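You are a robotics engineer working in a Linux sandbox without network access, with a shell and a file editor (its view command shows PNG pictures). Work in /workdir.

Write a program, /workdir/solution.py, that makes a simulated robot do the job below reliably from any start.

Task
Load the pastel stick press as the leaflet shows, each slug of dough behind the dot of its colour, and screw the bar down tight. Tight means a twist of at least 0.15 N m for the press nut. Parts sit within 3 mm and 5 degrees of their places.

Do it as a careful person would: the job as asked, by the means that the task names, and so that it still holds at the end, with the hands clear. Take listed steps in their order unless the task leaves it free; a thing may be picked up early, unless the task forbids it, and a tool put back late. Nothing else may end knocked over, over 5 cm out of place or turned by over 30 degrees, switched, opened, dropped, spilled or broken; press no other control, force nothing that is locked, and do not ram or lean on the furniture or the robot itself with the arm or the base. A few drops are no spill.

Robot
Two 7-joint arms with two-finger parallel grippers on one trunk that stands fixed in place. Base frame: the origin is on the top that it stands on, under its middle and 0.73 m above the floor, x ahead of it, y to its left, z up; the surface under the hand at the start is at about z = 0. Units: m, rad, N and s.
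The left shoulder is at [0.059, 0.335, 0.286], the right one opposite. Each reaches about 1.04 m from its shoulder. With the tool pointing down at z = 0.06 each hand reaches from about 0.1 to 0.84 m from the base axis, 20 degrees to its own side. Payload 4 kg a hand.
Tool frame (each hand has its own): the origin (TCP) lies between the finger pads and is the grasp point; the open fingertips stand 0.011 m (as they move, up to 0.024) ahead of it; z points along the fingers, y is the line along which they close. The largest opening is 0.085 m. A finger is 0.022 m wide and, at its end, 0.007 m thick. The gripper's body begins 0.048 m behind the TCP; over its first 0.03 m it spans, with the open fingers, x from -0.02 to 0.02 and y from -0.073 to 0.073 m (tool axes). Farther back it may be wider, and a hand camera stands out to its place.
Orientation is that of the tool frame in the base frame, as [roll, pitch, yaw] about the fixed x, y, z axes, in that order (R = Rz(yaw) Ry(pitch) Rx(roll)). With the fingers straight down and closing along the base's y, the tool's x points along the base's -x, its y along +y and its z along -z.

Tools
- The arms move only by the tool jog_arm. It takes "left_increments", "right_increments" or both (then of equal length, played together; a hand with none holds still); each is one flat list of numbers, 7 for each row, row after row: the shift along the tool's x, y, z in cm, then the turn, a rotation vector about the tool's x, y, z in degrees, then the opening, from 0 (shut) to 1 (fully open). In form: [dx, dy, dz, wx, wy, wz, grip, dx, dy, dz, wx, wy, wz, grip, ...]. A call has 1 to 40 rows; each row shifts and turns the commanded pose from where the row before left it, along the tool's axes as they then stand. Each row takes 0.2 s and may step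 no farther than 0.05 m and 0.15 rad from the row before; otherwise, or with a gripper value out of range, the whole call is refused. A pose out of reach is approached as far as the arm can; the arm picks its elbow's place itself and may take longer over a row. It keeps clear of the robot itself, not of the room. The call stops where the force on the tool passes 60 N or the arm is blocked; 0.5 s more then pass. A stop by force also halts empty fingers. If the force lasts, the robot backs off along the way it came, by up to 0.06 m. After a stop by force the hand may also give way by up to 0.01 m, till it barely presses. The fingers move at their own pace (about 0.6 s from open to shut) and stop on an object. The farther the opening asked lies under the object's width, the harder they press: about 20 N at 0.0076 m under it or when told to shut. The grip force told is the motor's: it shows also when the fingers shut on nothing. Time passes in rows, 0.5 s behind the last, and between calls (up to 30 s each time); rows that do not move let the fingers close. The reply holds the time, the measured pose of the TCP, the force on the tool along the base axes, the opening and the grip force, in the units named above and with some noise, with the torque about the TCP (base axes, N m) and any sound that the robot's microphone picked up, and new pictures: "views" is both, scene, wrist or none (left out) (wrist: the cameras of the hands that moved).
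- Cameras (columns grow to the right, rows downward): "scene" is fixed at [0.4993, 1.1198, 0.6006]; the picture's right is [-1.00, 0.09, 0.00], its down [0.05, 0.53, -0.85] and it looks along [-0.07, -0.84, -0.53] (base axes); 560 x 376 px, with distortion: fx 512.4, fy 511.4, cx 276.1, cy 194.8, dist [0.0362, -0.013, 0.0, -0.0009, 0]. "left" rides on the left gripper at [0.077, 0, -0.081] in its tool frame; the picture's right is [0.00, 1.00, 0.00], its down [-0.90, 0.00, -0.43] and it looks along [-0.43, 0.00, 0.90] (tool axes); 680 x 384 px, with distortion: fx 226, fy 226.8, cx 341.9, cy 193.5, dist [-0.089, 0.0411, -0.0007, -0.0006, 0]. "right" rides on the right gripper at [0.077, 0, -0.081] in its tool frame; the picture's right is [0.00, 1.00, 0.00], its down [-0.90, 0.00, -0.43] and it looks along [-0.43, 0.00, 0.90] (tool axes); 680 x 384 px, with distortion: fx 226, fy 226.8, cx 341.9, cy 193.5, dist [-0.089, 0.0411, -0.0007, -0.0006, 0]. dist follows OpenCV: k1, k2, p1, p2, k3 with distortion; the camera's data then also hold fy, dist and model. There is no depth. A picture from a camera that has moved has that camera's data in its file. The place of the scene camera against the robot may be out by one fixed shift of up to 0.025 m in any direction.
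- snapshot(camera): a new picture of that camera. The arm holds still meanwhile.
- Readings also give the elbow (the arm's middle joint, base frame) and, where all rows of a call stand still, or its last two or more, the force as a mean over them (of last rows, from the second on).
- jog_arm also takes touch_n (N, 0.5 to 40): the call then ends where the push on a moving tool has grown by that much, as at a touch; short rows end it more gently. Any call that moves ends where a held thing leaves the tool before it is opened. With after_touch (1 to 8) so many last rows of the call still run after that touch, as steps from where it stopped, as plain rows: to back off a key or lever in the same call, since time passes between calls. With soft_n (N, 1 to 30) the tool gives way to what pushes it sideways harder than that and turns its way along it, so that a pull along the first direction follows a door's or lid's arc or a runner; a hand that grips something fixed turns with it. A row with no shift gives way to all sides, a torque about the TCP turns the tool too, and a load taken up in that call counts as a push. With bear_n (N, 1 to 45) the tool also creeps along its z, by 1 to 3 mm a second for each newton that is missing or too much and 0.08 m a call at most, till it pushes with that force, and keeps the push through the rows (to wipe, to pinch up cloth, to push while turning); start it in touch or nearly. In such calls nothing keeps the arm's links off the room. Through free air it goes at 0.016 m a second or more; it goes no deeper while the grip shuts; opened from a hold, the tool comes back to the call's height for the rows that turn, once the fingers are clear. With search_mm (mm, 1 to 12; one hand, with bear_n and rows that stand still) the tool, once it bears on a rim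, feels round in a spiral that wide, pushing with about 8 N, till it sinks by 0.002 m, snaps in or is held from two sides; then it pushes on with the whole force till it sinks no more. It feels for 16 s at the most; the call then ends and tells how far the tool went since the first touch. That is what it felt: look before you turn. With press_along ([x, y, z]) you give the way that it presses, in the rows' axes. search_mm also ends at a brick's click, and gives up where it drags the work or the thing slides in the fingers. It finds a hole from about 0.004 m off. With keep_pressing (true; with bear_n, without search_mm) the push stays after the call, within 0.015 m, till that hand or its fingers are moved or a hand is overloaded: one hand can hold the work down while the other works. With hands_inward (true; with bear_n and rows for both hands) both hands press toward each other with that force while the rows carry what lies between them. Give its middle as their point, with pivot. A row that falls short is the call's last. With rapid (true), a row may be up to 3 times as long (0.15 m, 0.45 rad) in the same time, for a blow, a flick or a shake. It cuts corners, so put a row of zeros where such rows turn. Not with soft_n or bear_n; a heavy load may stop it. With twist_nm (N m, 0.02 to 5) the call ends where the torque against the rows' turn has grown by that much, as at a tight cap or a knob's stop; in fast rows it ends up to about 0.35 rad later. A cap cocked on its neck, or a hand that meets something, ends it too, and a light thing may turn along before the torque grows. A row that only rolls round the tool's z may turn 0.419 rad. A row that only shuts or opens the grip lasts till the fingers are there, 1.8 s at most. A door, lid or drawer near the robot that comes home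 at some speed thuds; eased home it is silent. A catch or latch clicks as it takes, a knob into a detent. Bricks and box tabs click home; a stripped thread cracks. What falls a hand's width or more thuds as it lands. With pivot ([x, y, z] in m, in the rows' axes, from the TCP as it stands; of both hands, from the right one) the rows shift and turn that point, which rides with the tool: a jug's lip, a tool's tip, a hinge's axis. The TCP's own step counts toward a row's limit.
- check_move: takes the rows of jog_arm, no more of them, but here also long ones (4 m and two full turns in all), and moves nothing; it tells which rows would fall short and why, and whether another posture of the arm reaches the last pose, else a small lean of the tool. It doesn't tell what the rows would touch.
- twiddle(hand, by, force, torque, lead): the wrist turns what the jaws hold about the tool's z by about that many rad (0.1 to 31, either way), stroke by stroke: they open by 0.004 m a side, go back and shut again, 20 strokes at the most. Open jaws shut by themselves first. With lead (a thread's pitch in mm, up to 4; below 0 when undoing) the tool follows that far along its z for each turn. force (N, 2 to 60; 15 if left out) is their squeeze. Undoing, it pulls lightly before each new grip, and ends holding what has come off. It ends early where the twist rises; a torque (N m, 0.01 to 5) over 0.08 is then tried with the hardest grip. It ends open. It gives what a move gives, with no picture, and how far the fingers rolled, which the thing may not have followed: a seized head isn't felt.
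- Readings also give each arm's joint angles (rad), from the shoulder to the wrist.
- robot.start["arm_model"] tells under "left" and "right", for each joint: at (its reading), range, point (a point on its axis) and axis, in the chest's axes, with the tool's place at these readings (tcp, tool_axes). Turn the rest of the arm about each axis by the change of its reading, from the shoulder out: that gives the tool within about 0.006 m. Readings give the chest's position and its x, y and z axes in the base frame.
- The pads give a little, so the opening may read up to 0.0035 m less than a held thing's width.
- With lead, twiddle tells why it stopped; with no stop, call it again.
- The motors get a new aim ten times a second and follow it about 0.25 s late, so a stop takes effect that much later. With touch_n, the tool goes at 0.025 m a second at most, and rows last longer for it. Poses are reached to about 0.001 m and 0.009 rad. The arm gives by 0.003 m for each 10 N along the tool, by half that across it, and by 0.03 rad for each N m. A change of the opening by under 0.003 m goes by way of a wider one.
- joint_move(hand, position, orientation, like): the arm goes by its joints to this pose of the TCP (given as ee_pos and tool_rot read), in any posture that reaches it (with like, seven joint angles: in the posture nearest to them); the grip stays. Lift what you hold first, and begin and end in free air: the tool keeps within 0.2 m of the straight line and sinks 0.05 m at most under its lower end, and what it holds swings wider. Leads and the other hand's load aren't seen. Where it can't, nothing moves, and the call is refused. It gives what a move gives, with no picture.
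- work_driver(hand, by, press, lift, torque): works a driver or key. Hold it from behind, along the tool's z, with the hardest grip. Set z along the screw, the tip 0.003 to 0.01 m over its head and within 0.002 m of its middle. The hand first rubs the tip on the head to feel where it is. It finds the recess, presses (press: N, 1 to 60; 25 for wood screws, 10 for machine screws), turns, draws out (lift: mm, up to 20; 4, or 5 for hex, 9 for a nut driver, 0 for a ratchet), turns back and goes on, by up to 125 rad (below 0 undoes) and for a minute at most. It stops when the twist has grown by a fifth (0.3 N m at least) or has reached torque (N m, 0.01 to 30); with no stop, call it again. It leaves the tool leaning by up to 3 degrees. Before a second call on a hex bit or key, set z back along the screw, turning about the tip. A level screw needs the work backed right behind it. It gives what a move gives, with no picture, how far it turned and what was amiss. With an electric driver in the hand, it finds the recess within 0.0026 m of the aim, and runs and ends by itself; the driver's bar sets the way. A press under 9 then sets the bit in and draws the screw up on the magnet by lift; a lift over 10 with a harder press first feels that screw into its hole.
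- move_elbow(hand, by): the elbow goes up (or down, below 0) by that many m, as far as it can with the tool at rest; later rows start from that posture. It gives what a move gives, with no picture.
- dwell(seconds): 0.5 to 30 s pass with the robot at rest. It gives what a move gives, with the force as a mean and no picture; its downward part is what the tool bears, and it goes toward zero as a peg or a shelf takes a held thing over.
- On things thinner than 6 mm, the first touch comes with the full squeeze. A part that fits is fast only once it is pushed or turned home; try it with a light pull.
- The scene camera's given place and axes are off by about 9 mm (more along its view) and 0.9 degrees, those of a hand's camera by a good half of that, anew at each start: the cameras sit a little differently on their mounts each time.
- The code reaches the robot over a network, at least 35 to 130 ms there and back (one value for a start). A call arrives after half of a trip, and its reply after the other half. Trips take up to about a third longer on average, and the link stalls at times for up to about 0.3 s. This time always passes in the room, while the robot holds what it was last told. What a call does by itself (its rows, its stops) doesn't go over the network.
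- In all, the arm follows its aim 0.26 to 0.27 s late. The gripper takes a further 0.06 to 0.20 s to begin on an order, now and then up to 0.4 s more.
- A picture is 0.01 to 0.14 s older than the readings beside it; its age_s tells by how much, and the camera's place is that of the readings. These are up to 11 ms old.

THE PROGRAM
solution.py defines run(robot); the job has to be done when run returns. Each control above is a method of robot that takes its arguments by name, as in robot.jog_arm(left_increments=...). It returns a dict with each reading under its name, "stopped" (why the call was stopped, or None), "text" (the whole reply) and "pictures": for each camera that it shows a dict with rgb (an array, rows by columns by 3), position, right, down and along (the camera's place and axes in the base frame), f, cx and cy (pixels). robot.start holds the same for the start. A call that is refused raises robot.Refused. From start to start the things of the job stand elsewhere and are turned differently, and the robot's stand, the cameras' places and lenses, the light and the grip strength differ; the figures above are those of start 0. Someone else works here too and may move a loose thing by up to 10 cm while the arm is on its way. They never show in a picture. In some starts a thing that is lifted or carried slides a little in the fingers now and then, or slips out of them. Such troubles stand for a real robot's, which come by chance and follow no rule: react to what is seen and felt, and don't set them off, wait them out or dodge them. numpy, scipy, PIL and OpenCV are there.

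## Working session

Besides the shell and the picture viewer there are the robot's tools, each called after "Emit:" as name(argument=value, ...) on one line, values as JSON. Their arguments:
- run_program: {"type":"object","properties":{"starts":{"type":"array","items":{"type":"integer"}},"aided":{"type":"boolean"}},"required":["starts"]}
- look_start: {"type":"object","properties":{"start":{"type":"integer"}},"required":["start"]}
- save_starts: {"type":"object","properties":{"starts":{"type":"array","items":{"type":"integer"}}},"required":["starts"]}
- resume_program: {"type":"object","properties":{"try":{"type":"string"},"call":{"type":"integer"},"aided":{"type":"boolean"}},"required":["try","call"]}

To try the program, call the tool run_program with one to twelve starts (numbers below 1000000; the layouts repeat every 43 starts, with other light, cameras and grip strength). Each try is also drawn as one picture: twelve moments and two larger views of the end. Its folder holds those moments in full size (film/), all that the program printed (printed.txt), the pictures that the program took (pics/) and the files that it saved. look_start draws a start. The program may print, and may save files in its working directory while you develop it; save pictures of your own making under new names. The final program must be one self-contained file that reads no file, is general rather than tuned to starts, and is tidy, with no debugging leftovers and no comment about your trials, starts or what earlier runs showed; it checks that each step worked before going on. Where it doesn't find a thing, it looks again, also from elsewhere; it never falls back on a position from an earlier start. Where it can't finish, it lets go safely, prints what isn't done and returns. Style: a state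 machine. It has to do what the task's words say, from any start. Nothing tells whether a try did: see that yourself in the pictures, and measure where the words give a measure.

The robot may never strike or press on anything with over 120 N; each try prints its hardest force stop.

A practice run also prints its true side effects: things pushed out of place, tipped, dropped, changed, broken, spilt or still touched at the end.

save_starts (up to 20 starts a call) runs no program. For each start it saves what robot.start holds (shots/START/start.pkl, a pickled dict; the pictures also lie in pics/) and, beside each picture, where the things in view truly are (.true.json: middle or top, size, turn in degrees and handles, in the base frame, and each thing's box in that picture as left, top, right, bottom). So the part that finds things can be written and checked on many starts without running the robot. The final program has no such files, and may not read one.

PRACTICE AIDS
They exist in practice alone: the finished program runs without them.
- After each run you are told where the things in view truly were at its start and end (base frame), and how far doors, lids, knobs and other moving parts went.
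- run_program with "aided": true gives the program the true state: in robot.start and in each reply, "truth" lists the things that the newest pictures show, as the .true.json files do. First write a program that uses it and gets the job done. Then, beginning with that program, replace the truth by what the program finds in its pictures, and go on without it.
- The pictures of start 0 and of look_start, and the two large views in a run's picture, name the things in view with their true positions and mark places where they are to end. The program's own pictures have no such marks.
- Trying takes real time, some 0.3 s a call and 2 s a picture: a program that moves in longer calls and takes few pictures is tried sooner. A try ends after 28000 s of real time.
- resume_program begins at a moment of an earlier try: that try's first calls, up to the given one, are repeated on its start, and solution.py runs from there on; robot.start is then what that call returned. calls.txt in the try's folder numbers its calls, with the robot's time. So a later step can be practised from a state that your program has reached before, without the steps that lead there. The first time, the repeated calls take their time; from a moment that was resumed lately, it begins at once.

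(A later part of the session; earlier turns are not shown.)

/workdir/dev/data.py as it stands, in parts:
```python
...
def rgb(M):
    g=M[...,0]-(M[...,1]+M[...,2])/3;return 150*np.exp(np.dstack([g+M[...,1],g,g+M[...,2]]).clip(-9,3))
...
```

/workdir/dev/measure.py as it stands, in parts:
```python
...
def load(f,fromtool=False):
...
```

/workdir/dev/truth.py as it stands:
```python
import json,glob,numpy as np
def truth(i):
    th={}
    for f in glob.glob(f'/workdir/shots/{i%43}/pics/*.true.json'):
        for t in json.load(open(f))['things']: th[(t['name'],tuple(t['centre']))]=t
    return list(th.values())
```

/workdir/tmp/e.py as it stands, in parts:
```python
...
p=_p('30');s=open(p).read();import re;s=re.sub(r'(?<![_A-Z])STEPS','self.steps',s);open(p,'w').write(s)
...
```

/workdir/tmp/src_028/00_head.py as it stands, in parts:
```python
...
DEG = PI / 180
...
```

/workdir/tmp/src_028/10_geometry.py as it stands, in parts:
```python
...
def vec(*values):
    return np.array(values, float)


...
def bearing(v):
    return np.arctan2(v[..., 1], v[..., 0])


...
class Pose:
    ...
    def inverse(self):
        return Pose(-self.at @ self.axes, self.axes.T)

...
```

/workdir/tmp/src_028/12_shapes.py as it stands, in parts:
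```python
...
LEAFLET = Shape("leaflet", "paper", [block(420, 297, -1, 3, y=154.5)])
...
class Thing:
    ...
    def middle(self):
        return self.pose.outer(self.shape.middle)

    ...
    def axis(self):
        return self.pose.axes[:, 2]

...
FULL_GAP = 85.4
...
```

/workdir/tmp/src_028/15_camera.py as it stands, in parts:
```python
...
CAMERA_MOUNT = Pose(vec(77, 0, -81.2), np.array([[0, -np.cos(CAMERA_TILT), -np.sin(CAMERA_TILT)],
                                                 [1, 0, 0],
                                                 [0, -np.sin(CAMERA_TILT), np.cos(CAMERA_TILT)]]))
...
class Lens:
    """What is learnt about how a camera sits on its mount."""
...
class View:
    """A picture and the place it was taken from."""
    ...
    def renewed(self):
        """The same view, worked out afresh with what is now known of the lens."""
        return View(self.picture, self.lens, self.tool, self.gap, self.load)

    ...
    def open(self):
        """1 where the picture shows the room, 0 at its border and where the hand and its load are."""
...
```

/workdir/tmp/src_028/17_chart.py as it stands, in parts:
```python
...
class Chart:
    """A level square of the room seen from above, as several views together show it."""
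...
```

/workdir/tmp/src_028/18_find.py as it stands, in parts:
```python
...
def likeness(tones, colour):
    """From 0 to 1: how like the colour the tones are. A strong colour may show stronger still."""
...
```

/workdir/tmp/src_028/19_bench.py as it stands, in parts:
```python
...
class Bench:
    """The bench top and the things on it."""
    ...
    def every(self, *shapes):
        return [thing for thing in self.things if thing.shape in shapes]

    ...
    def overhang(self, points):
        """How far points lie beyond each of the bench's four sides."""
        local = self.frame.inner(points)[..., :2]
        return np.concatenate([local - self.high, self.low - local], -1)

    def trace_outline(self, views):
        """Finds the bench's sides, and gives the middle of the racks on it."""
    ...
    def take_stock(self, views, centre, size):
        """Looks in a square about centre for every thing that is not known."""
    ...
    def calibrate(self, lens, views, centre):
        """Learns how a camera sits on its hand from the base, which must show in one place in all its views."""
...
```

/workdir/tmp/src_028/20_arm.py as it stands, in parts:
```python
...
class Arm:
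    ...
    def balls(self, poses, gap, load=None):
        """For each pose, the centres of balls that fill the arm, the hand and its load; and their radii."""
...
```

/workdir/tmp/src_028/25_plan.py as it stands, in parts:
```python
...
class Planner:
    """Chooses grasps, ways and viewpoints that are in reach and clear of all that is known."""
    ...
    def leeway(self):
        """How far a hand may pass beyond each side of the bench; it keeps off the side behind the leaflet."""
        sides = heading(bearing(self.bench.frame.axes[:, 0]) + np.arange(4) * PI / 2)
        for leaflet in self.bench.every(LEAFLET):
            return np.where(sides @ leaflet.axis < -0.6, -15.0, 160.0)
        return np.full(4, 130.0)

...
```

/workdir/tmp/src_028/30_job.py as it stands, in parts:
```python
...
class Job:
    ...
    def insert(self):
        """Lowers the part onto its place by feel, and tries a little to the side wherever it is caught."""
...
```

```bash
cd /workdir; ls runs/028_start90/pics | head -5; cat runs/028_start90/pics/$(ls runs/028_start90/pics | grep json | sed -n 20p); echo; awk '$2>600 && $2<900' runs/028_start90/calls.txt | tr '\n' ';'; cat runs/028_start90/printed.txt | head -5
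```

```text
000_left.json
000_left.png
000_right.json
000_right.png
000_scene.json
{"position": [0.2209, 0.4808, 0.2037], "right": [0.261, 0.9653, 0.0021], "down": [0.8729, -0.2371, 0.4264], "along": [0.4121, -0.1094, -0.9046], "f": 226.0, "cx": 341.9, "cy": 193.5, "fy": 226.8, "dist": [-0.089, 0.0411, -0.0007, -0.0006, 0], "model": "radial", "age_s": 0.018}
244 603.0 s jog_arm;245 606.0 s jog_arm;246 609.5 s jog_arm;247 611.3 s jog_arm;248 615.0 s jog_arm;249 615.2 s check_move;250 618.3 s jog_arm;251 619.8 s jog_arm;252 621.0 s jog_arm;253 624.1 s jog_arm;254 626.2 s jog_arm;255 628.5 s jog_arm;256 629.8 s jog_arm;257 631.4 s jog_arm;258 634.2 s jog_arm;259 637.3 s jog_arm;260 645.8 s jog_arm;261 647.4 s jog_arm;262 648.5 s joint_move;263 653.7 s jog_arm;264 658.2 s jog_arm;265 662.8 s jog_arm;266 671.5 s jog_arm;267 672.8 s jog_arm;268 675.3 s jog_arm;269 678.5 s jog_arm;270 681.6 s jog_arm;271 684.5 s jog_arm;272 689.2 s jog_arm;273 692.5 s jog_arm;274 695.3 s jog_arm;275 700.0 s jog_arm;276 702.9 s jog_arm;277 705.3 s joint_move;278 708.6 s jog_arm;279 712.5 s jog_arm;280 717.5 s jog_arm;281 724.4 s jog_arm;282 751.4 s jog_arm;283 754.2 s jog_arm;284 756.9 s jog_arm;285 758.6 s jog_arm;286 761.0 s jog_arm;287 761.2 s check_move;288 764.3 s jog_arm;289 765.8 s jog_arm;290 767.1 s jog_arm;291 772.7 s jog_arm;292 774.8 s jog_arm;293 775.7 s jog_arm;294 776.6 s jog_arm;295 778.9 s jog_arm;296 780.1 s jog_arm;297 781.8 s jog_arm;298 784.5 s jog_arm;299 787.6 s jog_arm;300 792.8 s jog_arm;301 797.1 s jog_arm;302 801.6 s jog_arm;303 806.1 s jog_arm;304 814.9 s jog_arm;305 816.1 s jog_arm;306 818.4 s jog_arm;307 821.2 s joint_move;308 822.9 s jog_arm;309 825.5 s jog_arm;310 828.8 s jog_arm;311 831.8 s jog_arm;312 834.9 s jog_arm;313 839.4 s jog_arm;314 844.2 s jog_arm;315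 847.5 s jog_arm;316 850.4 s jog_arm;317 854.7 s jog_arm;318 859.2 s jog_arm;319 862.1 s jog_arm;320 866.2 s jog_arm;321 887.6 s jog_arm;322 892.1 s jog_arm;323 897.1 s jog_arm;locate: the left arm stopped: stopped in row 22 (left hand): the force on the tool passed its limit at 60 N (the readings are from after the stop); the commanded pose is now the measured one
search: the left arm stopped: stopped in row 17 (left hand): the arm was blocked (hand on something outside); the commanded pose is now the measured one
search: no rammer is in view and in reach
search: the left arm stopped: stopped in row 20 (left hand): the arm was blocked (hand on something outside); the commanded pose is now the measured one
survey: the left arm stopped: stopped in row 4 (left hand): the force on the tool passed its limit at 60 N (the readings are from after the stop); the commanded pose is now the measured one
```

View /workdir/runs/028_start90/film/06_793s.png

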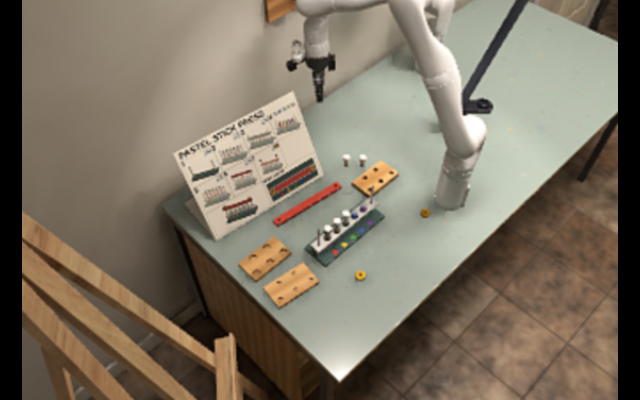

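```bash
cd /workdir; python3 - <<'E'
import json,glob,numpy as np,os
np.set_printoptions(precision=2,suppress=True)
fs=sorted(glob.glob('runs/028_start90/pics/*.json'))
print(len(fs),[os.path.basename(f) for f in fs[-3:]])
for f in fs:
    n=int(os.path.basename(f).split('_')[0])
    if n<2 or 120<n<175:
        d=json.load(open(f))
        R=np.array([d['right'],d['down'],d['along']]).T
        t=np.arcsin(.43);M=np.array([[0,-np.cos(t),-np.sin(t)],[1,0,0],[0,-np.sin(t),np.cos(t)]])
        T=R@M.T; p=np.array(d['position'])*1000-T@[77,0,-81.2]
        print(os.path.basename(f),p.round(),T[:,2],round(np.degrees(np.arctan2(-T[1,0],-T[0,0]))))
E
cat dev/src/19*
```

```text
378 ['699_left.json', '700_left.json', '702_left.json']
000_left.json [440. 463. 340.] [ 0. -0. -1.] 0
000_right.json [376.   5. 282.] [ 0. -0. -1.] 0
000_scene.json [ 437. 1423. 1303.] [ 0.01 -0.9  -0.44] 91
121_left.json [686. 599. 119.] [ 0.15 -0.15 -0.98] -45
122_left.json [759. 615. 125.] [ 0.51 -0.51 -0.69] -45
124_left.json [725. 559. 106.] [ 0.17 -0.14 -0.98] -35
130_left.json [341. 414. 106.] [-0.16 -0.14 -0.98] -140
139_left.json [378. 315. 110.] [-0.16 -0.13 -0.98] -140
140_left.json [246. 469. 113.] [-0.16 -0.13 -0.98] -140
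141_left.json [318. 486. 133.] [-0.  0. -1.] -134
142_left.json [505. 462. 140.] [-0. -0. -1.] -134
144_left.json [536. 311. 110.] [-0.2  -0.21 -0.96] -133
146_left.json [463. 416.  70.] [ 0. -0. -1.] -134
151_left.json [451. 351. 136.] [-0. -0. -1.] -135
153_left.json [275. 525. 137.] [-0.01 -0.01 -1.  ] -135
163_left.json [275. 528. 135.] [-0.  0. -1.] -135
164_left.json [452. 350. 136.] [ 0.  0. -1.] -135
165_left.json [634. 524. 116.] [ 0. -0. -1.] -135
166_left.json [612. 679. 123.] [-0. -0. -1.] -135
167_left.json [458. 702. 116.] [ 0.  0. -1.] -135
170_left.json [581. 650. 101.] [-0. -0. -1.] -135
# ---------------------------------------------------------------- what is known of the bench

SURELY, CLEARLY, FAINTLY = 0.55, 0.43, 0.24        # scores at which a thing counts as seen
FLAT_STOCK = [([BASE], 1), ([LEAFLET], 1), (RACKS, 3), ([BAR], 1), ([PLATE], 1)]
ROUND_STOCK = [(slug, 1) for slug in SLUGS] + [(NUT, 2), (RAMMER, 5), (TUBE, 5)]


def ranked(things):
    return sorted(things, key=lambda thing: -thing.score)


class Bench:
    """The bench top and the things on it."""

    def __init__(self, shoulders):
        self.fixtures = [Thing(TRUNK, level_pose(0, 0))] + [Thing(PEDESTAL, level_pose(*at[:2])) for at in shoulders]
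        self.frame = level_pose(0, 0)
        self.low, self.high = vec(-2000, -2000), vec(2000, 2000)
        self.things = []
        self.seated = {}               # for each step that is done, its part on the press
        self.phantoms = []             # places where a closer look showed nothing

    def every(self, *shapes):
        return [thing for thing in self.things if thing.shape in shapes]

    def loose(self, *shapes):
        return [thing for thing in self.every(*shapes) if thing not in self.seated.values()]

    def besides(self, *things):
        return [thing for thing in self.things if thing not in things]

    @property
    def base(self):
        for base in self.every(BASE):
            return base
        raise Trouble("the press base is not in view")

    def overhang(self, points):
        """How far points lie beyond each of the bench's four sides."""
        local = self.frame.inner(points)[..., :2]
        return np.concatenate([local - self.high, self.low - local], -1)

    def trace_outline(self, views):
        """Finds the bench's sides, and gives the middle of the racks on it."""
        chart = Chart(views, vec(400, 0, 0), 2000, 5)
        labels, _ = ndimage.label(ndimage.binary_opening(likeness(chart.tones, "bench") > 0.5, iterations=2))
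        top = ndimage.binary_fill_holes(np.isin(labels, np.flatnonzero(np.bincount(labels.ravel()) > 400)[1:]))
        if not top.any():
            raise Trouble("the bench is not in view")
        rim = ndimage.binary_dilation(top) & ~ndimage.binary_erosion(top)
        self.frame = level_pose(0, 0, 0, np.angle(np.sum((chart.grain[rim] @ (1, 1j)) ** 2)) / 4)
        local = self.frame.inner(chart.points[top])[:, :2]
        self.low, self.high = local.min(0), local.max(0)
        wood = ndimage.binary_opening(likeness(chart.tones, "wood") > 0.5, iterations=2)
        wood &= self.overhang(chart.points).max(-1) < -20
        return chart.points[wood if wood.any() else top].mean(0)

    def spots(self, centre, size, step):
        """Points on the bench top in a square about centre, but for those behind the leaflet."""
        span = np.arange(-size / 2, size / 2 + 1, step)
        spots = (at_height(centre, 0) + np.stack(np.meshgrid(span, span, [0.0]), -1)).reshape(-1, 3)
        for leaflet in self.every(LEAFLET):
            along, _, before = leaflet.pose.inner(spots).T
            spots = spots[(before > 0) | (np.abs(along) > LEAFLET.length / 2)]
        return spots[self.overhang(spots).max(-1) < 10]

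    def ground(self, points):
        """The height on which a thing would rest at each of the points."""
        heights = np.zeros(points.shape[:-1])
        for thing in self.every(BASE, PLATE, BAR, *RACKS):
            local = np.abs(thing.pose.inner(points))
            over = (local[..., 0] < thing.shape.length / 2) & (local[..., 1] < thing.shape.width / 2)
            heights = np.maximum(heights, over * (thing.pose.at[2] + thing.shape.solids[0, 6]))
        return heights

    def room(self, points):
        """The distance from each point to the nearest thing; nothing off the bench."""
        nearest = np.min([thing.distance(points) for thing in self.things + self.fixtures], 0)
        return nearest * (self.overhang(points).max(-1) < 10)

    def resting_places(self, shape, centre, size, toppled):
        """Middles and axes with which a round part could rest in a square about centre."""
        spots = self.spots(centre, size, 3 + toppled + (not shape.clear))
        holes = np.reshape([hole for rack in self.every(*RACKS) for hole in rack.pose.outer(RACK_HOLES)
                            if np.abs(hole - centre)[:2].max() < size / 2 + 10 and shape is not NUT], (-1, 3))
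        firm = spots[norm((spots[:, None] - holes)[..., :2]).min(1, initial=99) > 10]
        standing = np.vstack([firm + np.outer(self.ground(firm), UP), holes]) + UP * shape.height / 2
        middles, axes = [], []
        for axis in (UP, -UP)[:1 + shape.headed]:
            middles.append(standing)
            axes.append(np.tile(axis, (len(standing), 1)))
        along, slopes = np.linspace(-0.49, 0.49, 7)[:, None] * shape.height, vec(0, -1, 1, -2, 2, -3, 3, -4, 4) / 8
        for direction in heading(np.arange(0, 360 if shape.headed else 180, 18) * DEG) if toppled else ():
            props = self.ground(spots + along[..., None] * direction) + shape.radius(along + shape.height / 2)
            heights = np.array([(props - slope * along).max(0) for slope in slopes])
            middles.append(spots + np.outer(heights.min(0), UP))
            axes.append(unit(direction + np.outer(slopes[heights.argmin(0)], UP)))
        return np.vstack(middles), np.vstack(axes)

    def shortlist(self, shape, middles, axes, views, count, brief):
        """Those of the places that are free and look most like the shape, with their scores."""
        scores = np.zeros(len(middles))
        for batch in np.array_split(np.arange(len(middles)), 1 + len(middles) // 4000):
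            if len(batch := batch[self.room(middles[batch]) > 4]):
                scores[batch] = resemblance(shape, middles[batch], axes[batch], views, brief=brief) * self.credit(middles[batch])
        best = np.argsort(-scores)[:count]
        return middles[best], axes[best], scores[best]

    def round_candidates(self, shape, views, centre, size, toppled=False):
        """Round parts of this shape that show near centre and are not yet known, the likeliest first."""
        middles, axes = self.resting_places(shape, centre, size, toppled)
        middles, axes, _ = self.shortlist(shape, middles, axes, views, 3000 + len(middles) // 20, True)
        middles, axes, scores = self.shortlist(shape, middles, axes, views, 2000, False)
        best = peaks(np.c_[middles, 25 * axes], scores, (3 + int(size / 120)) * (1 + (toppled or shape.headed)), 20)
        found = climb(shape, middles[best], axes[best], views, self.every(LEAFLET), toppled) if best else []
        for thing in found:
            thing.score *= self.credit(thing.middle)
        return ranked(thing for thing in found if self.has_room_for(thing))

    def credit(self, places):
        """Less than 1 where a closer look or a grasp has already shown nothing."""
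        return 0.8 ** sum(norm(places - phantom) < 15 for phantom in self.phantoms)

    def discard(self, thing):
        self.things.remove(thing)
        self.phantoms.append(thing.middle)

    def has_room_for(self, thing):
        core = thing.balls[:, :3]
        return core[:, 2].min() > -4 and all(np.mean(other.distance(core) < 0) < 0.2 for other in self.things)

    def flat_candidates(self, shapes, views, chart, count):
        """Flat things of these like shapes that show on the chart and are not yet known, the likeliest first."""
        found = []
        for guess in flat_guesses(shapes[0], chart, count):
            for shape in shapes:
                for yaw in (0, PI) if shape in RACKS else (0,):
                    thing = Thing(shape, guess.pose @ level_pose(0, 0, 0, yaw))
                    fit([thing], views, play=3 * LEVEL_PLAY, reach=6)
                    thing.score = outline_match(thing, views) * guess.score ** 0.3
                    found.append(thing)
        return ranked(found)

    def fallen_candidates(self, shape, views, centre, size):
        """Poses in which the plate or the bar may lie aslant: along lines in space that all views show in its colour."""
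        spots = self.spots(centre, size, 6)
        points = np.vstack([spots + UP * z for z in range(6, 140, 8)])
        cloud, _, scores = self.shortlist(shape, points, 0 * points, views, 1500, True)
        found = []
        for middle, along in lines_through(cloud, scores ** 3, shape.length, 2):
            side = unit(np.cross(UP, along))
            for roll in np.arange(4) * PI / 4:
                axes = turn(along * roll) @ np.array([along, side, np.cross(along, side)]).T
                thing = Thing(shape, Pose(middle - axes @ shape.middle, axes))
                for reach in (10, 6, 4):
                    fit([thing], views, self.seated.values(), FALLEN_PLAY, axes, reach=reach)
                thing.score = 0.85 * outline_match(thing, views, self.things)
                found.append(thing)
        return ranked(found)

    def adopt(self, candidates, count, least=FAINTLY):
        """Takes up to count of the best candidates as real, where no other thing is."""
        full = len(self.things) + count
        for thing in ranked(candidates):
            if len(self.things) < full and thing.score >= least and self.has_room_for(thing):
                self.things.append(thing)

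    def take_stock(self, views, centre, size):
        """Looks in a square about centre for every thing that is not known."""
        chart = Chart(views, at_height(centre, 12), size, 3)
        chart.shown &= self.overhang(chart.points).max(-1) < -15
        for shapes, count in FLAT_STOCK:
            if missing := count - len(self.every(*shapes)):
                candidates = self.flat_candidates(shapes, views, chart, count + 2)
                if shapes[0] in (PLATE, BAR) and not any(thing.score > 0.6 for thing in candidates):
                    candidates += self.fallen_candidates(shapes[0], views, centre, size)
                self.adopt(candidates, missing, 0.33)
        del chart
        for shape, count in ROUND_STOCK:
            candidates = []
            for toppled, least in ((False, SURELY), (True, FAINTLY)):
                if missing := count - len(self.every(shape)):
                    candidates += self.round_candidates(shape, views, centre, size, toppled)
                    self.adopt(candidates, missing, least)
        for nut in self.loose(NUT):
            if nut.axis[2] < -0.9:         # which side is up shows only from close by
                nut.pose = level_pose(*nut.middle - NUT.middle)

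    def examine(self, shape, views, centre, size, toppled):
        """Like round_candidates, but for close views: each part is fitted, and its outline counts too."""
        found = self.round_candidates(shape, views, centre, size, toppled)
        for thing in found:
            if not shape.clear:
                fit([thing], views, self.things, LOOSE_PLAY if toppled else LEVEL_PLAY, reach=3)
                thing.score = np.sqrt(thing.score * max(outline_match(thing, views, self.things), 0))
        return ranked(thing for thing in found if self.has_room_for(thing))

    def sightings(self, thing, views):
        """Where the views show a thing that is left out of the known ones: at its place, then ever farther off."""
        if thing.shape.round:
            if thing.upright:
                yield [other for other in self.examine(thing.shape, views, thing.middle, 32, False) if other.score > SURELY]
            yield self.examine(thing.shape, views, thing.middle, 32, False) + self.examine(thing.shape, views, thing.middle, 48, True)
            for toppled in (False, True):
                yield [other for other in self.examine(thing.shape, views, thing.middle, 240, toppled) if other.score > CLEARLY]
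        else:
            yield self.fitted([copy(thing)], views)
            yield self.fitted(self.flat_candidates([thing.shape], views, Chart(views, at_height(thing.middle, 12), 520), 2), views)
            if thing.shape in (PLATE, BAR):
                yield self.fallen_candidates(thing.shape, views, thing.middle, 420)

    def fitted(self, things, views):
        for thing in things:
            level = thing.pose.at[2] == 0
            fit([thing], views, self.things, LEVEL_PLAY if level else LOOSE_PLAY)
            thing.score = 0.85 * outline_match(thing, views, self.things)
        return things

    def refind(self, thing, views):
        """Measures a thing again, also if it has been moved. Gives whether it was seen."""
        self.things.remove(thing)
        found = []
        for more in self.sightings(thing, views):
            found = ranked(found + more)
            if found and found[0].score > CLEARLY:
                break
        self.things.append(thing)
        if not found or found[0].score < FAINTLY:
            return False
        for part in self.seated.values() if thing.shape is BASE else ():
            part.pose = found[0].pose @ thing.pose.inverse() @ part.pose
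        thing.pose, thing.score = found[0].pose, max(found[0].score, thing.score)
        return True

    def calibrate(self, lens, views, centre):
        """Learns how a camera sits on its hand from the base, which must show in one place in all its views."""
        for base in flat_guesses(BASE, Chart(views, at_height(centre, DECK), 1100, 3), 4):
            lens.error = np.zeros(9)
            if [fit([base], views, lens=lens, reach=reach) for reach in (10, 8, 6, 4)][-1] > 0.6:
                self.things = [base]
                return
        lens.error = np.zeros(9)
        raise Trouble("the press base is not in view")

    def read_dots(self, views):
        """The slugs in the order of the coloured dots on the base."""
        dots = self.base.pose.outer(np.array([patch(6, 6, DOT_Y) + (x, 0, DECK) for x in SLOTS]))
        matches = [sum(view.cover(dots) * likeness(sample(view.tones, view.pixels(dots)), slug.colour) for view in views)
                   for slug in SLUGS]
        return [SLUGS[i] for i in linear_sum_assignment(np.mean(matches, -1).T, maximize=True)[1]]

    def shows(self, thing, views):
        """Whether the views show the thing just where it is thought to be."""
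        least = 0.35 if thing.shape.clear else 0.42 if thing.shape.round else 0.6
        return outline_match(thing, views, self.things) > least

    def check_seat(self, step, views):
        """Notes and gives whether the views show the step's part in its place on the press."""
        self.things = self.besides(self.seated.pop(step, None))
        heights = np.linspace(NUT_SEAT, NUT_START, 3) if step.shape is NUT else [step.seat]
        parts = [Thing(step.shape, self.base.pose @ level_pose(step.x, 0, height)) for height in heights]
        for part in parts:
            if step.shape is NUT:
                fit([part], views, self.things, THREADED_PLAY)
            part.score = outline_match(part, views, self.things)
        part = ranked(parts)[0]
        if step.shape in SLUGS:
            top = part.pose.outer(patch(6, 6) + UP * step.shape.height)
            part.score = min(likeness(sample(view.tones, view.pixels(top)), step.shape.colour).mean()
                             + (view.cover(top).min() == 0) for view in views) * (part.score > 0.2)
        if part.score > (0.42 if step.shape is NUT else 0.3):
            self.things.append(part)
            self.seated[step] = part
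        return step in self.seated
```

```bash
cd /workdir; cat > dev/poses.py <<'E'
import json,glob,numpy as np,os,sys
# poses.py RUN lo hi : tool poses of the pictures of a final-build run
np.set_printoptions(precision=2,suppress=True)
for f in sorted(glob.glob(f'/workdir/runs/{sys.argv[1]}/pics/*.json')):
    n=int(os.path.basename(f).split('_')[0])
    if int(sys.argv[2])<=n<=int(sys.argv[3]):
        d=json.load(open(f))
        R=np.array([d['right'],d['down'],d['along']]).T
        t=np.arcsin(.43);M=np.array([[0,-np.cos(t),-np.sin(t)],[1,0,0],[0,-np.sin(t),np.cos(t)]])
        T=R@M.T; p=np.array(d['position'])*1000-T@[77,0,-81.2]
        print(os.path.basename(f),p.round(),T[:,2],round(np.degrees(np.arctan2(-T[1,0],-T[0,0]))))
E
python3 dev/poses.py 028_start90 1 20;  python3 dev/poses.py 028_start90 230 330; cat dev/data.py
```

```text
004_left.json [299. 493. 326.] [ 0. -0. -1.] -1
005_left.json [372. 582. 325.] [ 0. -0. -1.] -51
007_left.json [449. 420. 323.] [-0.  0. -1.] -77
008_left.json [445. 667. 327.] [ 0. -0. -1.] -48
010_left.json [535. 513. 325.] [ 0.  0. -1.] -159
011_left.json [460. 331. 325.] [ 0.  0. -1.] -180
013_left.json [670. 434. 324.] [ 0. -0. -1.] -170
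014_left.json [571. 683. 325.] [-0. -0. -1.] -146
016_left.json [680. 346. 325.] [-0. -0. -1.] 91
019_left.json [565. 249. 325.] [ 0.  0. -1.] 81
020_left.json [449. 421. 325.] [ 0.  0. -1.] 48
231_left.json [575. 702.  99.] [-0. -0. -1.] -135
236_left.json [365. 442. 150.] [-0.  0. -1.] -135
245_left.json [424. 325. 134.] [ 0.  0. -1.] -135
246_left.json [249. 500. 134.] [ 0. -0. -1.] -135
247_left.json [417. 669. 115.] [ 0. -0. -1.] -135
248_left.json [570. 648. 122.] [ 0. -0. -1.] -135
249_left.json [592. 492. 116.] [ 0. -0. -1.] -135
251_left.json [541. 619. 100.] [ 0. -0. -1.] -135
257_left.json [340. 415. 151.] [-0. -0. -1.] -135
263_left.json [221. 472. 136.] [-0. -0. -1.] -135
264_left.json [399. 298. 135.] [ 0.  0. -1.] -135
265_left.json [195. 151. 113.] [-0.   -0.01 -1.  ] -135
266_left.json [349. 127. 121.] [ 0.01 -0.   -1.  ] -135
268_left.json [373. -28. 114.] [-0.  0. -1.] -135
270_left.json [321.  97.  96.] [-0. -0. -1.] -135
275_left.json [448. 521. 151.] [ 0.01 -0.   -1.  ] -135
282_left.json [483. 416. 121.] [-0. -0. -1.] -135
284_left.json [340. 560. 120.] [-0. -0. -1.] -135
285_left.json [146. 542. 122.] [-0.14 -0.15 -0.98] -135
286_left.json [303. 518. 112.] [-0.15 -0.15 -0.98] -135
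287_left.json [305. 345. 107.] [ 0.06  0.06 -1.  ] -135
289_left.json [261. 478.  96.] [-0.14 -0.15 -0.98] -135
294_left.json [422. 497. 151.] [-0.15 -0.15 -0.98] -135
300_left.json [466. 398. 128.] [-0.15 -0.15 -0.98] -135
301_left.json [322. 542. 129.] [-0.15 -0.15 -0.98] -135
302_left.json [483. -60. 209.] [-0.38 -0.41 -0.83] -137
305_left.json [394. 467. 177.] [ 0. -0. -1.] -113
306_left.json [393. 467. 177.] [ 0.01  0.   -1.  ] 157
307_left.json [393. 466. 177.] [ 0. -0. -1.] 62
310_left.json [393. 467. 177.] [ 0. -0. -1.] -18
312_left.json [300. 493. 325.] [ 0. -0. -1.] -55
313_left.json [230. 692. 326.] [ 0. -0. -1.] -25
314_left.json [378. 729. 325.] [-0.  0. -1.] -38
315_left.json [443. 666. 326.] [ 0.  0. -1.] -139
316_left.json [449. 420. 325.] [ 0. -0. -1.] -167
317_left.json [349. 325. 326.] [ 0.  0. -1.] 179
318_left.json [450. 241. 325.] [-0. -0. -1.] 77
320_left.json [571. 338. 324.] [-0. -0. -1.] 91
322_left.json [506.  80. 327.] [ 0. -0. -1.] 61
323_left.json [671. 435. 325.] [-0.   -0.01 -1.  ] 100
324_left.json [616. 605. 325.] [ 0.  0. -1.] -154
325_left.json [337. 235. 325.] [ 0.  0. -1.] 16
326_left.json [275. 198. 121.] [-0.05  0.2  -0.98] 105
328_left.json [178.  79. 111.] [-0.06  0.2  -0.98] 105
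329_left.json [ 92. 155. 112.] [-0.05  0.2  -0.98] 105
from lib import *
SETS=[f'013_start{s}' for s in(2,3,11,13,16,36)]+[f'017_start{s}' for s in(44,50,61,63,25,82,24,48,58,75,78,43)]
class D:
    def __init__(s,name):
        s.name=name;s.lenses={};s.all=[];log=open(f'/workdir/runs/{name}/log.txt').read().split('\n')
        nb,np_=[int([l for l in log if l.startswith(k)][0].split()[-1]) for k in('# base views','# parts')]
        for i,(n,kw,r) in enumerate(records(name)):
            if i==0:
                s.start=r;s.T=r['truth'];b=[t for t in s.T if 'base' in t['name']][0];s.B=level_pose(*(1000*vec(*b['centre'][:2])),0,b['yaw']*DEG);s.arm='left' if s.B.at[1]>0 else 'right'
            for c,v in zip(r['pictures'],views_of(r,s.lenses)): v.n=i;v.cam=c;v.truth=r.get('truth');s.all.append(v)
        s.first=[v for v in s.all if v.n==0];m=[v for v in s.all if v.cam==s.arm and v.n]
        s.survey=[v for v in m if v.n<=nb][:12];s.base=[v for v in m if nb<v.n<=np_];s.close=[v for v in m if v.n>np_]
    def true(s,k,T=None): return np.array([t['centre'] for t in T or s.T if k in t['name']])*1000

def DC(n):
    d=D(n);e,at,ax=pickle.load(open('/workdir/tmp/cal.pkl','rb'))[n];d.lenses[d.arm].error=e;d.B=Pose(at,ax);return d
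def rgb(M):
    g=M[...,0]-(M[...,1]+M[...,2])/3;return 150*np.exp(np.dstack([g+M[...,1],g,g+M[...,2]]).clip(-9,3))
ALL=[BASE,PLATE,BAR,LEAFLET,*RACKS,TUBE,RAMMER,NUT,*SLUGS]
def world(n):
    T,ax,lo,hi=pickle.load(open(f'/workdir/tmp/w_{n}.pkl','rb'));b=Bench([vec(59,335,286),vec(59,-335,286)]);b.frame=Pose(vec(0,0,0),ax);b.low,b.high=lo,hi
    b.things=[Thing(ALL[i],Pose(at,a),s) for i,at,a,s in T];return b
def overlay(v,things,scale=1,col=(255,0,255)):
    im=cv2.resize(v.rgb,None,fx=scale,fy=scale,interpolation=cv2.INTER_CUBIC)
    for t in things:
        e=visible_edges(t,v,things)
        for p in (v.pixels(t.pose.outer(e[:,:3]))+.5)*scale-.5:
            x,y=np.rint(p).astype(int);im[y,x]=col
    return im
def crop(v,things,c,r=40,scale=3):
    im=cv2.copyMakeBorder(overlay(v,things,scale),*[r*scale]*4,0);x,y=np.rint(np.clip(v.pixels(c),0,v.rgb.shape[1::-1])*scale).astype(int);return im[y:y+2*r*scale,x:x+2*r*scale]
class Run:
    def __init__(s,name):
        s.name=name;s.R=list(records(name));s.S=[];f=open(f'/workdir/runs/{name}/snap.pkl','rb')
        while True:
            try: s.S.append(pickle.load(f))
            except Exception: break
    def view(s,n,arm,lens,load=None):
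        r=s.R[n][2];v=View(decode(r['pictures'][arm]),lens,tool_of(r,arm),1000*r[arm+'_finger_gap'],load);v.n=n;v.truth=r.get('truth');return v
    def scenes(s,*tags,lo=0,hi=1e9):
        import types
        mk=lambda t:t and Thing(ALL[t[0]],Pose(t[1],t[2]),t[3])
        for d in s.S:
            if d['tag'] not in tags or not d['views'] or not lo<=d['views'][-1][0]<=min(hi,len(s.R)-1): continue
            o=types.SimpleNamespace(**d);o.lens=Lens(d['lens']);o.views=[s.view(n,o.arm,o.lens,mk(l)) for n,l in d['views']]
            b=o.bench=Bench([vec(59,335,286),vec(59,-335,286)]);b.frame=Pose(vec(0,0,0),o.outline[0]);b.low,b.high=o.outline[1:];b.things=[mk(t) for t in d['things']]
            b.seated={i:t for i,(t,x) in enumerate(zip(b.things,o.seated)) if x}
            o.part=b.things[o.index] if o.index is not None else mk(o.part);o.load=mk(o.load);o.n=o.views[-1].n
            yield o
def terr(v,shape,mid):
    T=[1000*vec(*t['centre']) for t in v.truth or [] if shape.name.split()[-1] in t['name']]
    return mid-min(T,key=lambda t:norm(t-mid)) if T else np.full(3,np.nan)
def job_of(n):
    class L: pass
    st=next(records(n))[2];st['pictures']={c:decode(p) for c,p in st['pictures'].items()};R=L();R.start=st;job=Job(R);b=world(n);job.bench=job.planner.bench=b
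    job.arms.sort(key=lambda a:norm(a.shoulder-b.base.middle));job.arms[1].aim=job.arms[1].home;return job
def job_at(R,o):
    """a Job in the state of scene o of Run R"""
    class L: pass
    st=dict(R.R[0][2]);st['pictures']={c:decode(p) for c,p in st['pictures'].items()};r=L();r.start=st;job=Job(r);b=o.bench;job.bench=job.planner.bench=b
    b.seated={min((s for s in STEPS if s.shape is t.shape),key=lambda s:abs(s.x-b.base.pose.inner(t.middle)[0])):t for t in b.seated.values()}
    job.arms.sort(key=lambda a:norm(a.shoulder-b.base.middle));job.link.readings.update(R.R[o.n][2])
    for a in job.arms: a.aim=a.pose;a.opening=a.gap
    job.arm=[a for a in job.arms if a.name==o.arm][0];job.step=next((s for s in STEPS if s.name==o.step),None);job.centre=np.mean([t.middle for t in b.every(*RACKS)],0);return job
def why(P,arm,pose,gap,ignore=(),load=None,least=3):
    b=P.bench;c,r=arm.balls([pose],gap,load);c=c[0];out=[]
    for t in b.besides(*ignore)+b.fixtures:
        d=t.distance(c)-r
        if t.shape is PEDESTAL: d[-12:]=99
        if d.min()<least: out.append((t.shape.name,round(d.min()),pose.inner(c[d.argmin()]).round().tolist()))
    d=(P.leeway()-b.overhang(c)).min(-1)[:-12]-r[:-12]
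    if d.min()<least: out.append(('wall',round(d.min())))
    if (c[:,2]<r+.5).any(): out.append('floor')
    return round(P.clearance(arm,[pose],gap,load,ignore)[0]),out
```

```bash
cd /workdir; cat dev/lib.py; cat >> dev/data.py <<'E'
def pic(run,n,cam,lens,gap=FULL_GAP):
    """a View from the saved pictures of a final-build run"""
    import json
    f=f'/workdir/runs/{run}/pics/{n:03d}_{cam}';d=json.load(open(f+'.json'));d['rgb']=cv2.imread(f+'.png')[...,::-1].copy()
    if cam=='scene': return View(d,lens)
    v=View(d,lens,Pose(1000*vec(*d['position']),Rotation.from_matrix(np.array([d['right'],d['down'],d['along']]).T).as_matrix())@CAMERA_MOUNT.inverse(),gap);v.n=n;return v
def pics(run,cam,lo,hi,lens,gap=FULL_GAP):
    import os
    return [pic(run,n,cam,lens,gap) for n in range(lo,hi+1) if os.path.exists(f'/workdir/runs/{run}/pics/{n:03d}_{cam}.png')]
E
python3 dev/poses.py 028_start90 20 34
cat > tmp/q.py <<'E'
import sys;sys.path.insert(0,'dev');from data import *
run='028_start90';L=Lens()
first=[pic(run,0,'scene',Lens()),pic(run,0,'left',L),pic(run,0,'right',Lens())]
b=Bench([vec(59,335,286),vec(59,-335,286)]);c=b.trace_outline(first);print(c,bearing(b.frame.axes[:,0])/DEG,b.low,b.high)
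V=pics(run,'left',1,40,L)[:12]
b.calibrate(L,V,c);V=[v.renewed() for v in V];b.trace_outline(V);print(bearing(b.frame.axes[:,0])/DEG,b.low,b.high)
b.take_stock(V,c,1200)
for t in b.things: print(t.shape.name,t.middle.round(),t.axis.round(2),round(t.score,2))
print(Planner(b,[]).leeway(), b.overhang(vec(483,-60,0)), b.overhang(b.every(LEAFLET)[0].balls[:,:3]).max(0))
ch=Chart(V,vec(400,0,0),2000,5)
im=rgb(ch.tones).clip(0,255).astype(np.uint8);m=(likeness(ch.tones,'bench')>0.5)
im2=im.copy();im2[m]=(0,255,0)
cv2.imwrite('tmp/a.png',cv2.resize(np.hstack([im,im2])[::-1,:,::-1],None,fx=1.5,fy=1.5))
E
python3 tmp/q.py
```

```text
import glob,pickle,sys,time,os
sys.path.insert(0,'/workdir/dev')
for _f in sorted(glob.glob('/workdir/dev/src/*.py')): exec(compile(open(_f).read(),_f,'exec'),globals())
from truth import truth
STEPS=leaflet_steps(SLUGS)
np.set_printoptions(suppress=True,linewidth=200,precision=2)
def shot(i): return pickle.load(open(f'/workdir/shots/{i}/start.pkl','rb'))
def records(d):
    d=glob.glob(f'/workdir/runs/{d}')[0];last={}
    for f in sorted(glob.glob(d+'/rec*.pkl'),key=lambda s:(len(s),s)):
        f=open(f,'rb')
        while True:
            try:
                name,kw,r=pickle.load(f)
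                if isinstance(r,dict): r={**last,**r};last={k:v for k,v in r.items() if k.startswith(('left_','right_','clock'))}
                yield name,kw,r
            except (EOFError,pickle.UnpicklingError): break
def decode(p): return dict(p,rgb=cv2.imdecode(p['rgb'],1)) if p['rgb'].ndim==1 else p
def tool_of(r,n): return Pose(1000*vec(*r[n+'_ee_pos']),Rotation.from_euler('xyz',r[n+'_tool_rot']).as_matrix())
def views_of(r,lenses):
    return [View(decode(p),lenses.setdefault(n,Lens()),*(() if n=='scene' else (tool_of(r,n),1000*r[n+'_finger_gap']))) for n,p in r['pictures'].items()]
def tile(ims,cols,out='/workdir/tmp/a.png',labels=None):
    ims=[np.ascontiguousarray((np.dstack([i]*3) if i.ndim==2 else i).clip(0,255).astype(np.uint8)) for i in ims]
    for i,l in zip(ims,labels or []): cv2.putText(i,str(l),(2,12),0,.42,(255,255,0),1)
    h=max(i.shape[0] for i in ims);w=max(i.shape[1] for i in ims)
    ims=[cv2.copyMakeBorder(i,0,h-i.shape[0]+2,0,w-i.shape[1]+2,0) for i in ims]
    while len(ims)%cols: ims.append(ims[0]*0)
    cv2.imwrite(out,np.vstack([np.hstack(ims[i:i+cols]) for i in range(0,len(ims),cols)])[...,::-1])
020_left.json [449. 421. 325.] [ 0.  0. -1.] 48
022_left.json [351. 325. 325.] [ 0. -0. -1.] 34
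023_left.json [394. 468. 177.] [-0. -0. -1.] 63
025_left.json [391. 468. 176.] [-0. -0. -1.] 157
026_left.json [392. 467. 177.] [-0. -0. -1.] -112
028_left.json [391. 467. 176.] [ 0.  0. -1.] -18
032_left.json [295. 461. 122.] [-0.  0. -1.] -15
034_left.json [238. 605. 128.] [-0.  0. -1.] -15
[504.41 477.45   0.  ] -44.93565693795154 [-389.42 -979.59] [962.19 943.83]
43.30650562945967 [-381.3  -875.78] [954.21 388.26]
press base [392. 467.  67.] [0. 0. 1.] 0.47
leaflet [670. 309. 135.] [-0.55  0.67  0.5 ] 0.58
rack [631. 565.   6.] [0. 0. 1.] 0.65
rack [290. 253.  10.] [0. 0. 1.] 0.62
rack [549. 652.   6.] [0. 0. 1.] 0.49
bar [509. 356.   7.] [0. 0. 1.] 0.68
guide plate [462. 415.   5.] [0. 0. 1.] 0.66
red slug [583. 650.  24.] [0. 0. 1.] 0.67
yellow slug [494. 639.  24.] [0. 0. 1.] 0.73
green slug [535. 671.  24.] [0. 0. 1.] 0.64
blue slug [576. 703.  24.] [0. 0. 1.] 0.69
purple slug [542. 619.  24.] [0. 0. 1.] 0.67
nut [142. 392.   7.] [0. 0. 1.] 0.8
nut [350. 620.   7.] [0. 0. 1.] 0.66
rammer [260. 476.  22.] [0. 0. 1.] 0.57
rammer [321.  99.  22.] [0. 0. 1.] 0.47
rammer [641. -17.   6.] [-0.91 -0.4   0.06] 0.46
rammer [480. 217.   9.] [ 0.66 -0.75 -0.03] 0.45
rammer [ 528. -109.   10.] [0.73 0.67 0.15] 0.45
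tube [277. 595.  30.] [0. 0. 1.] 0.76
tube [696. 524.  30.] [0. 0. 1.] 0.66
tube [411. 713.  30.] [0. 0. 1.] 0.65
tube [730. 556.  30.] [0. 0. 1.] 0.61
tube [392. 592.  30.] [0. 0. 1.] 0.57
[160. 160. 160. -15.] [-643.89 -763.21 -691.62 -500.83] [ -44.42 -537.74 -870.65 -555.56]
```

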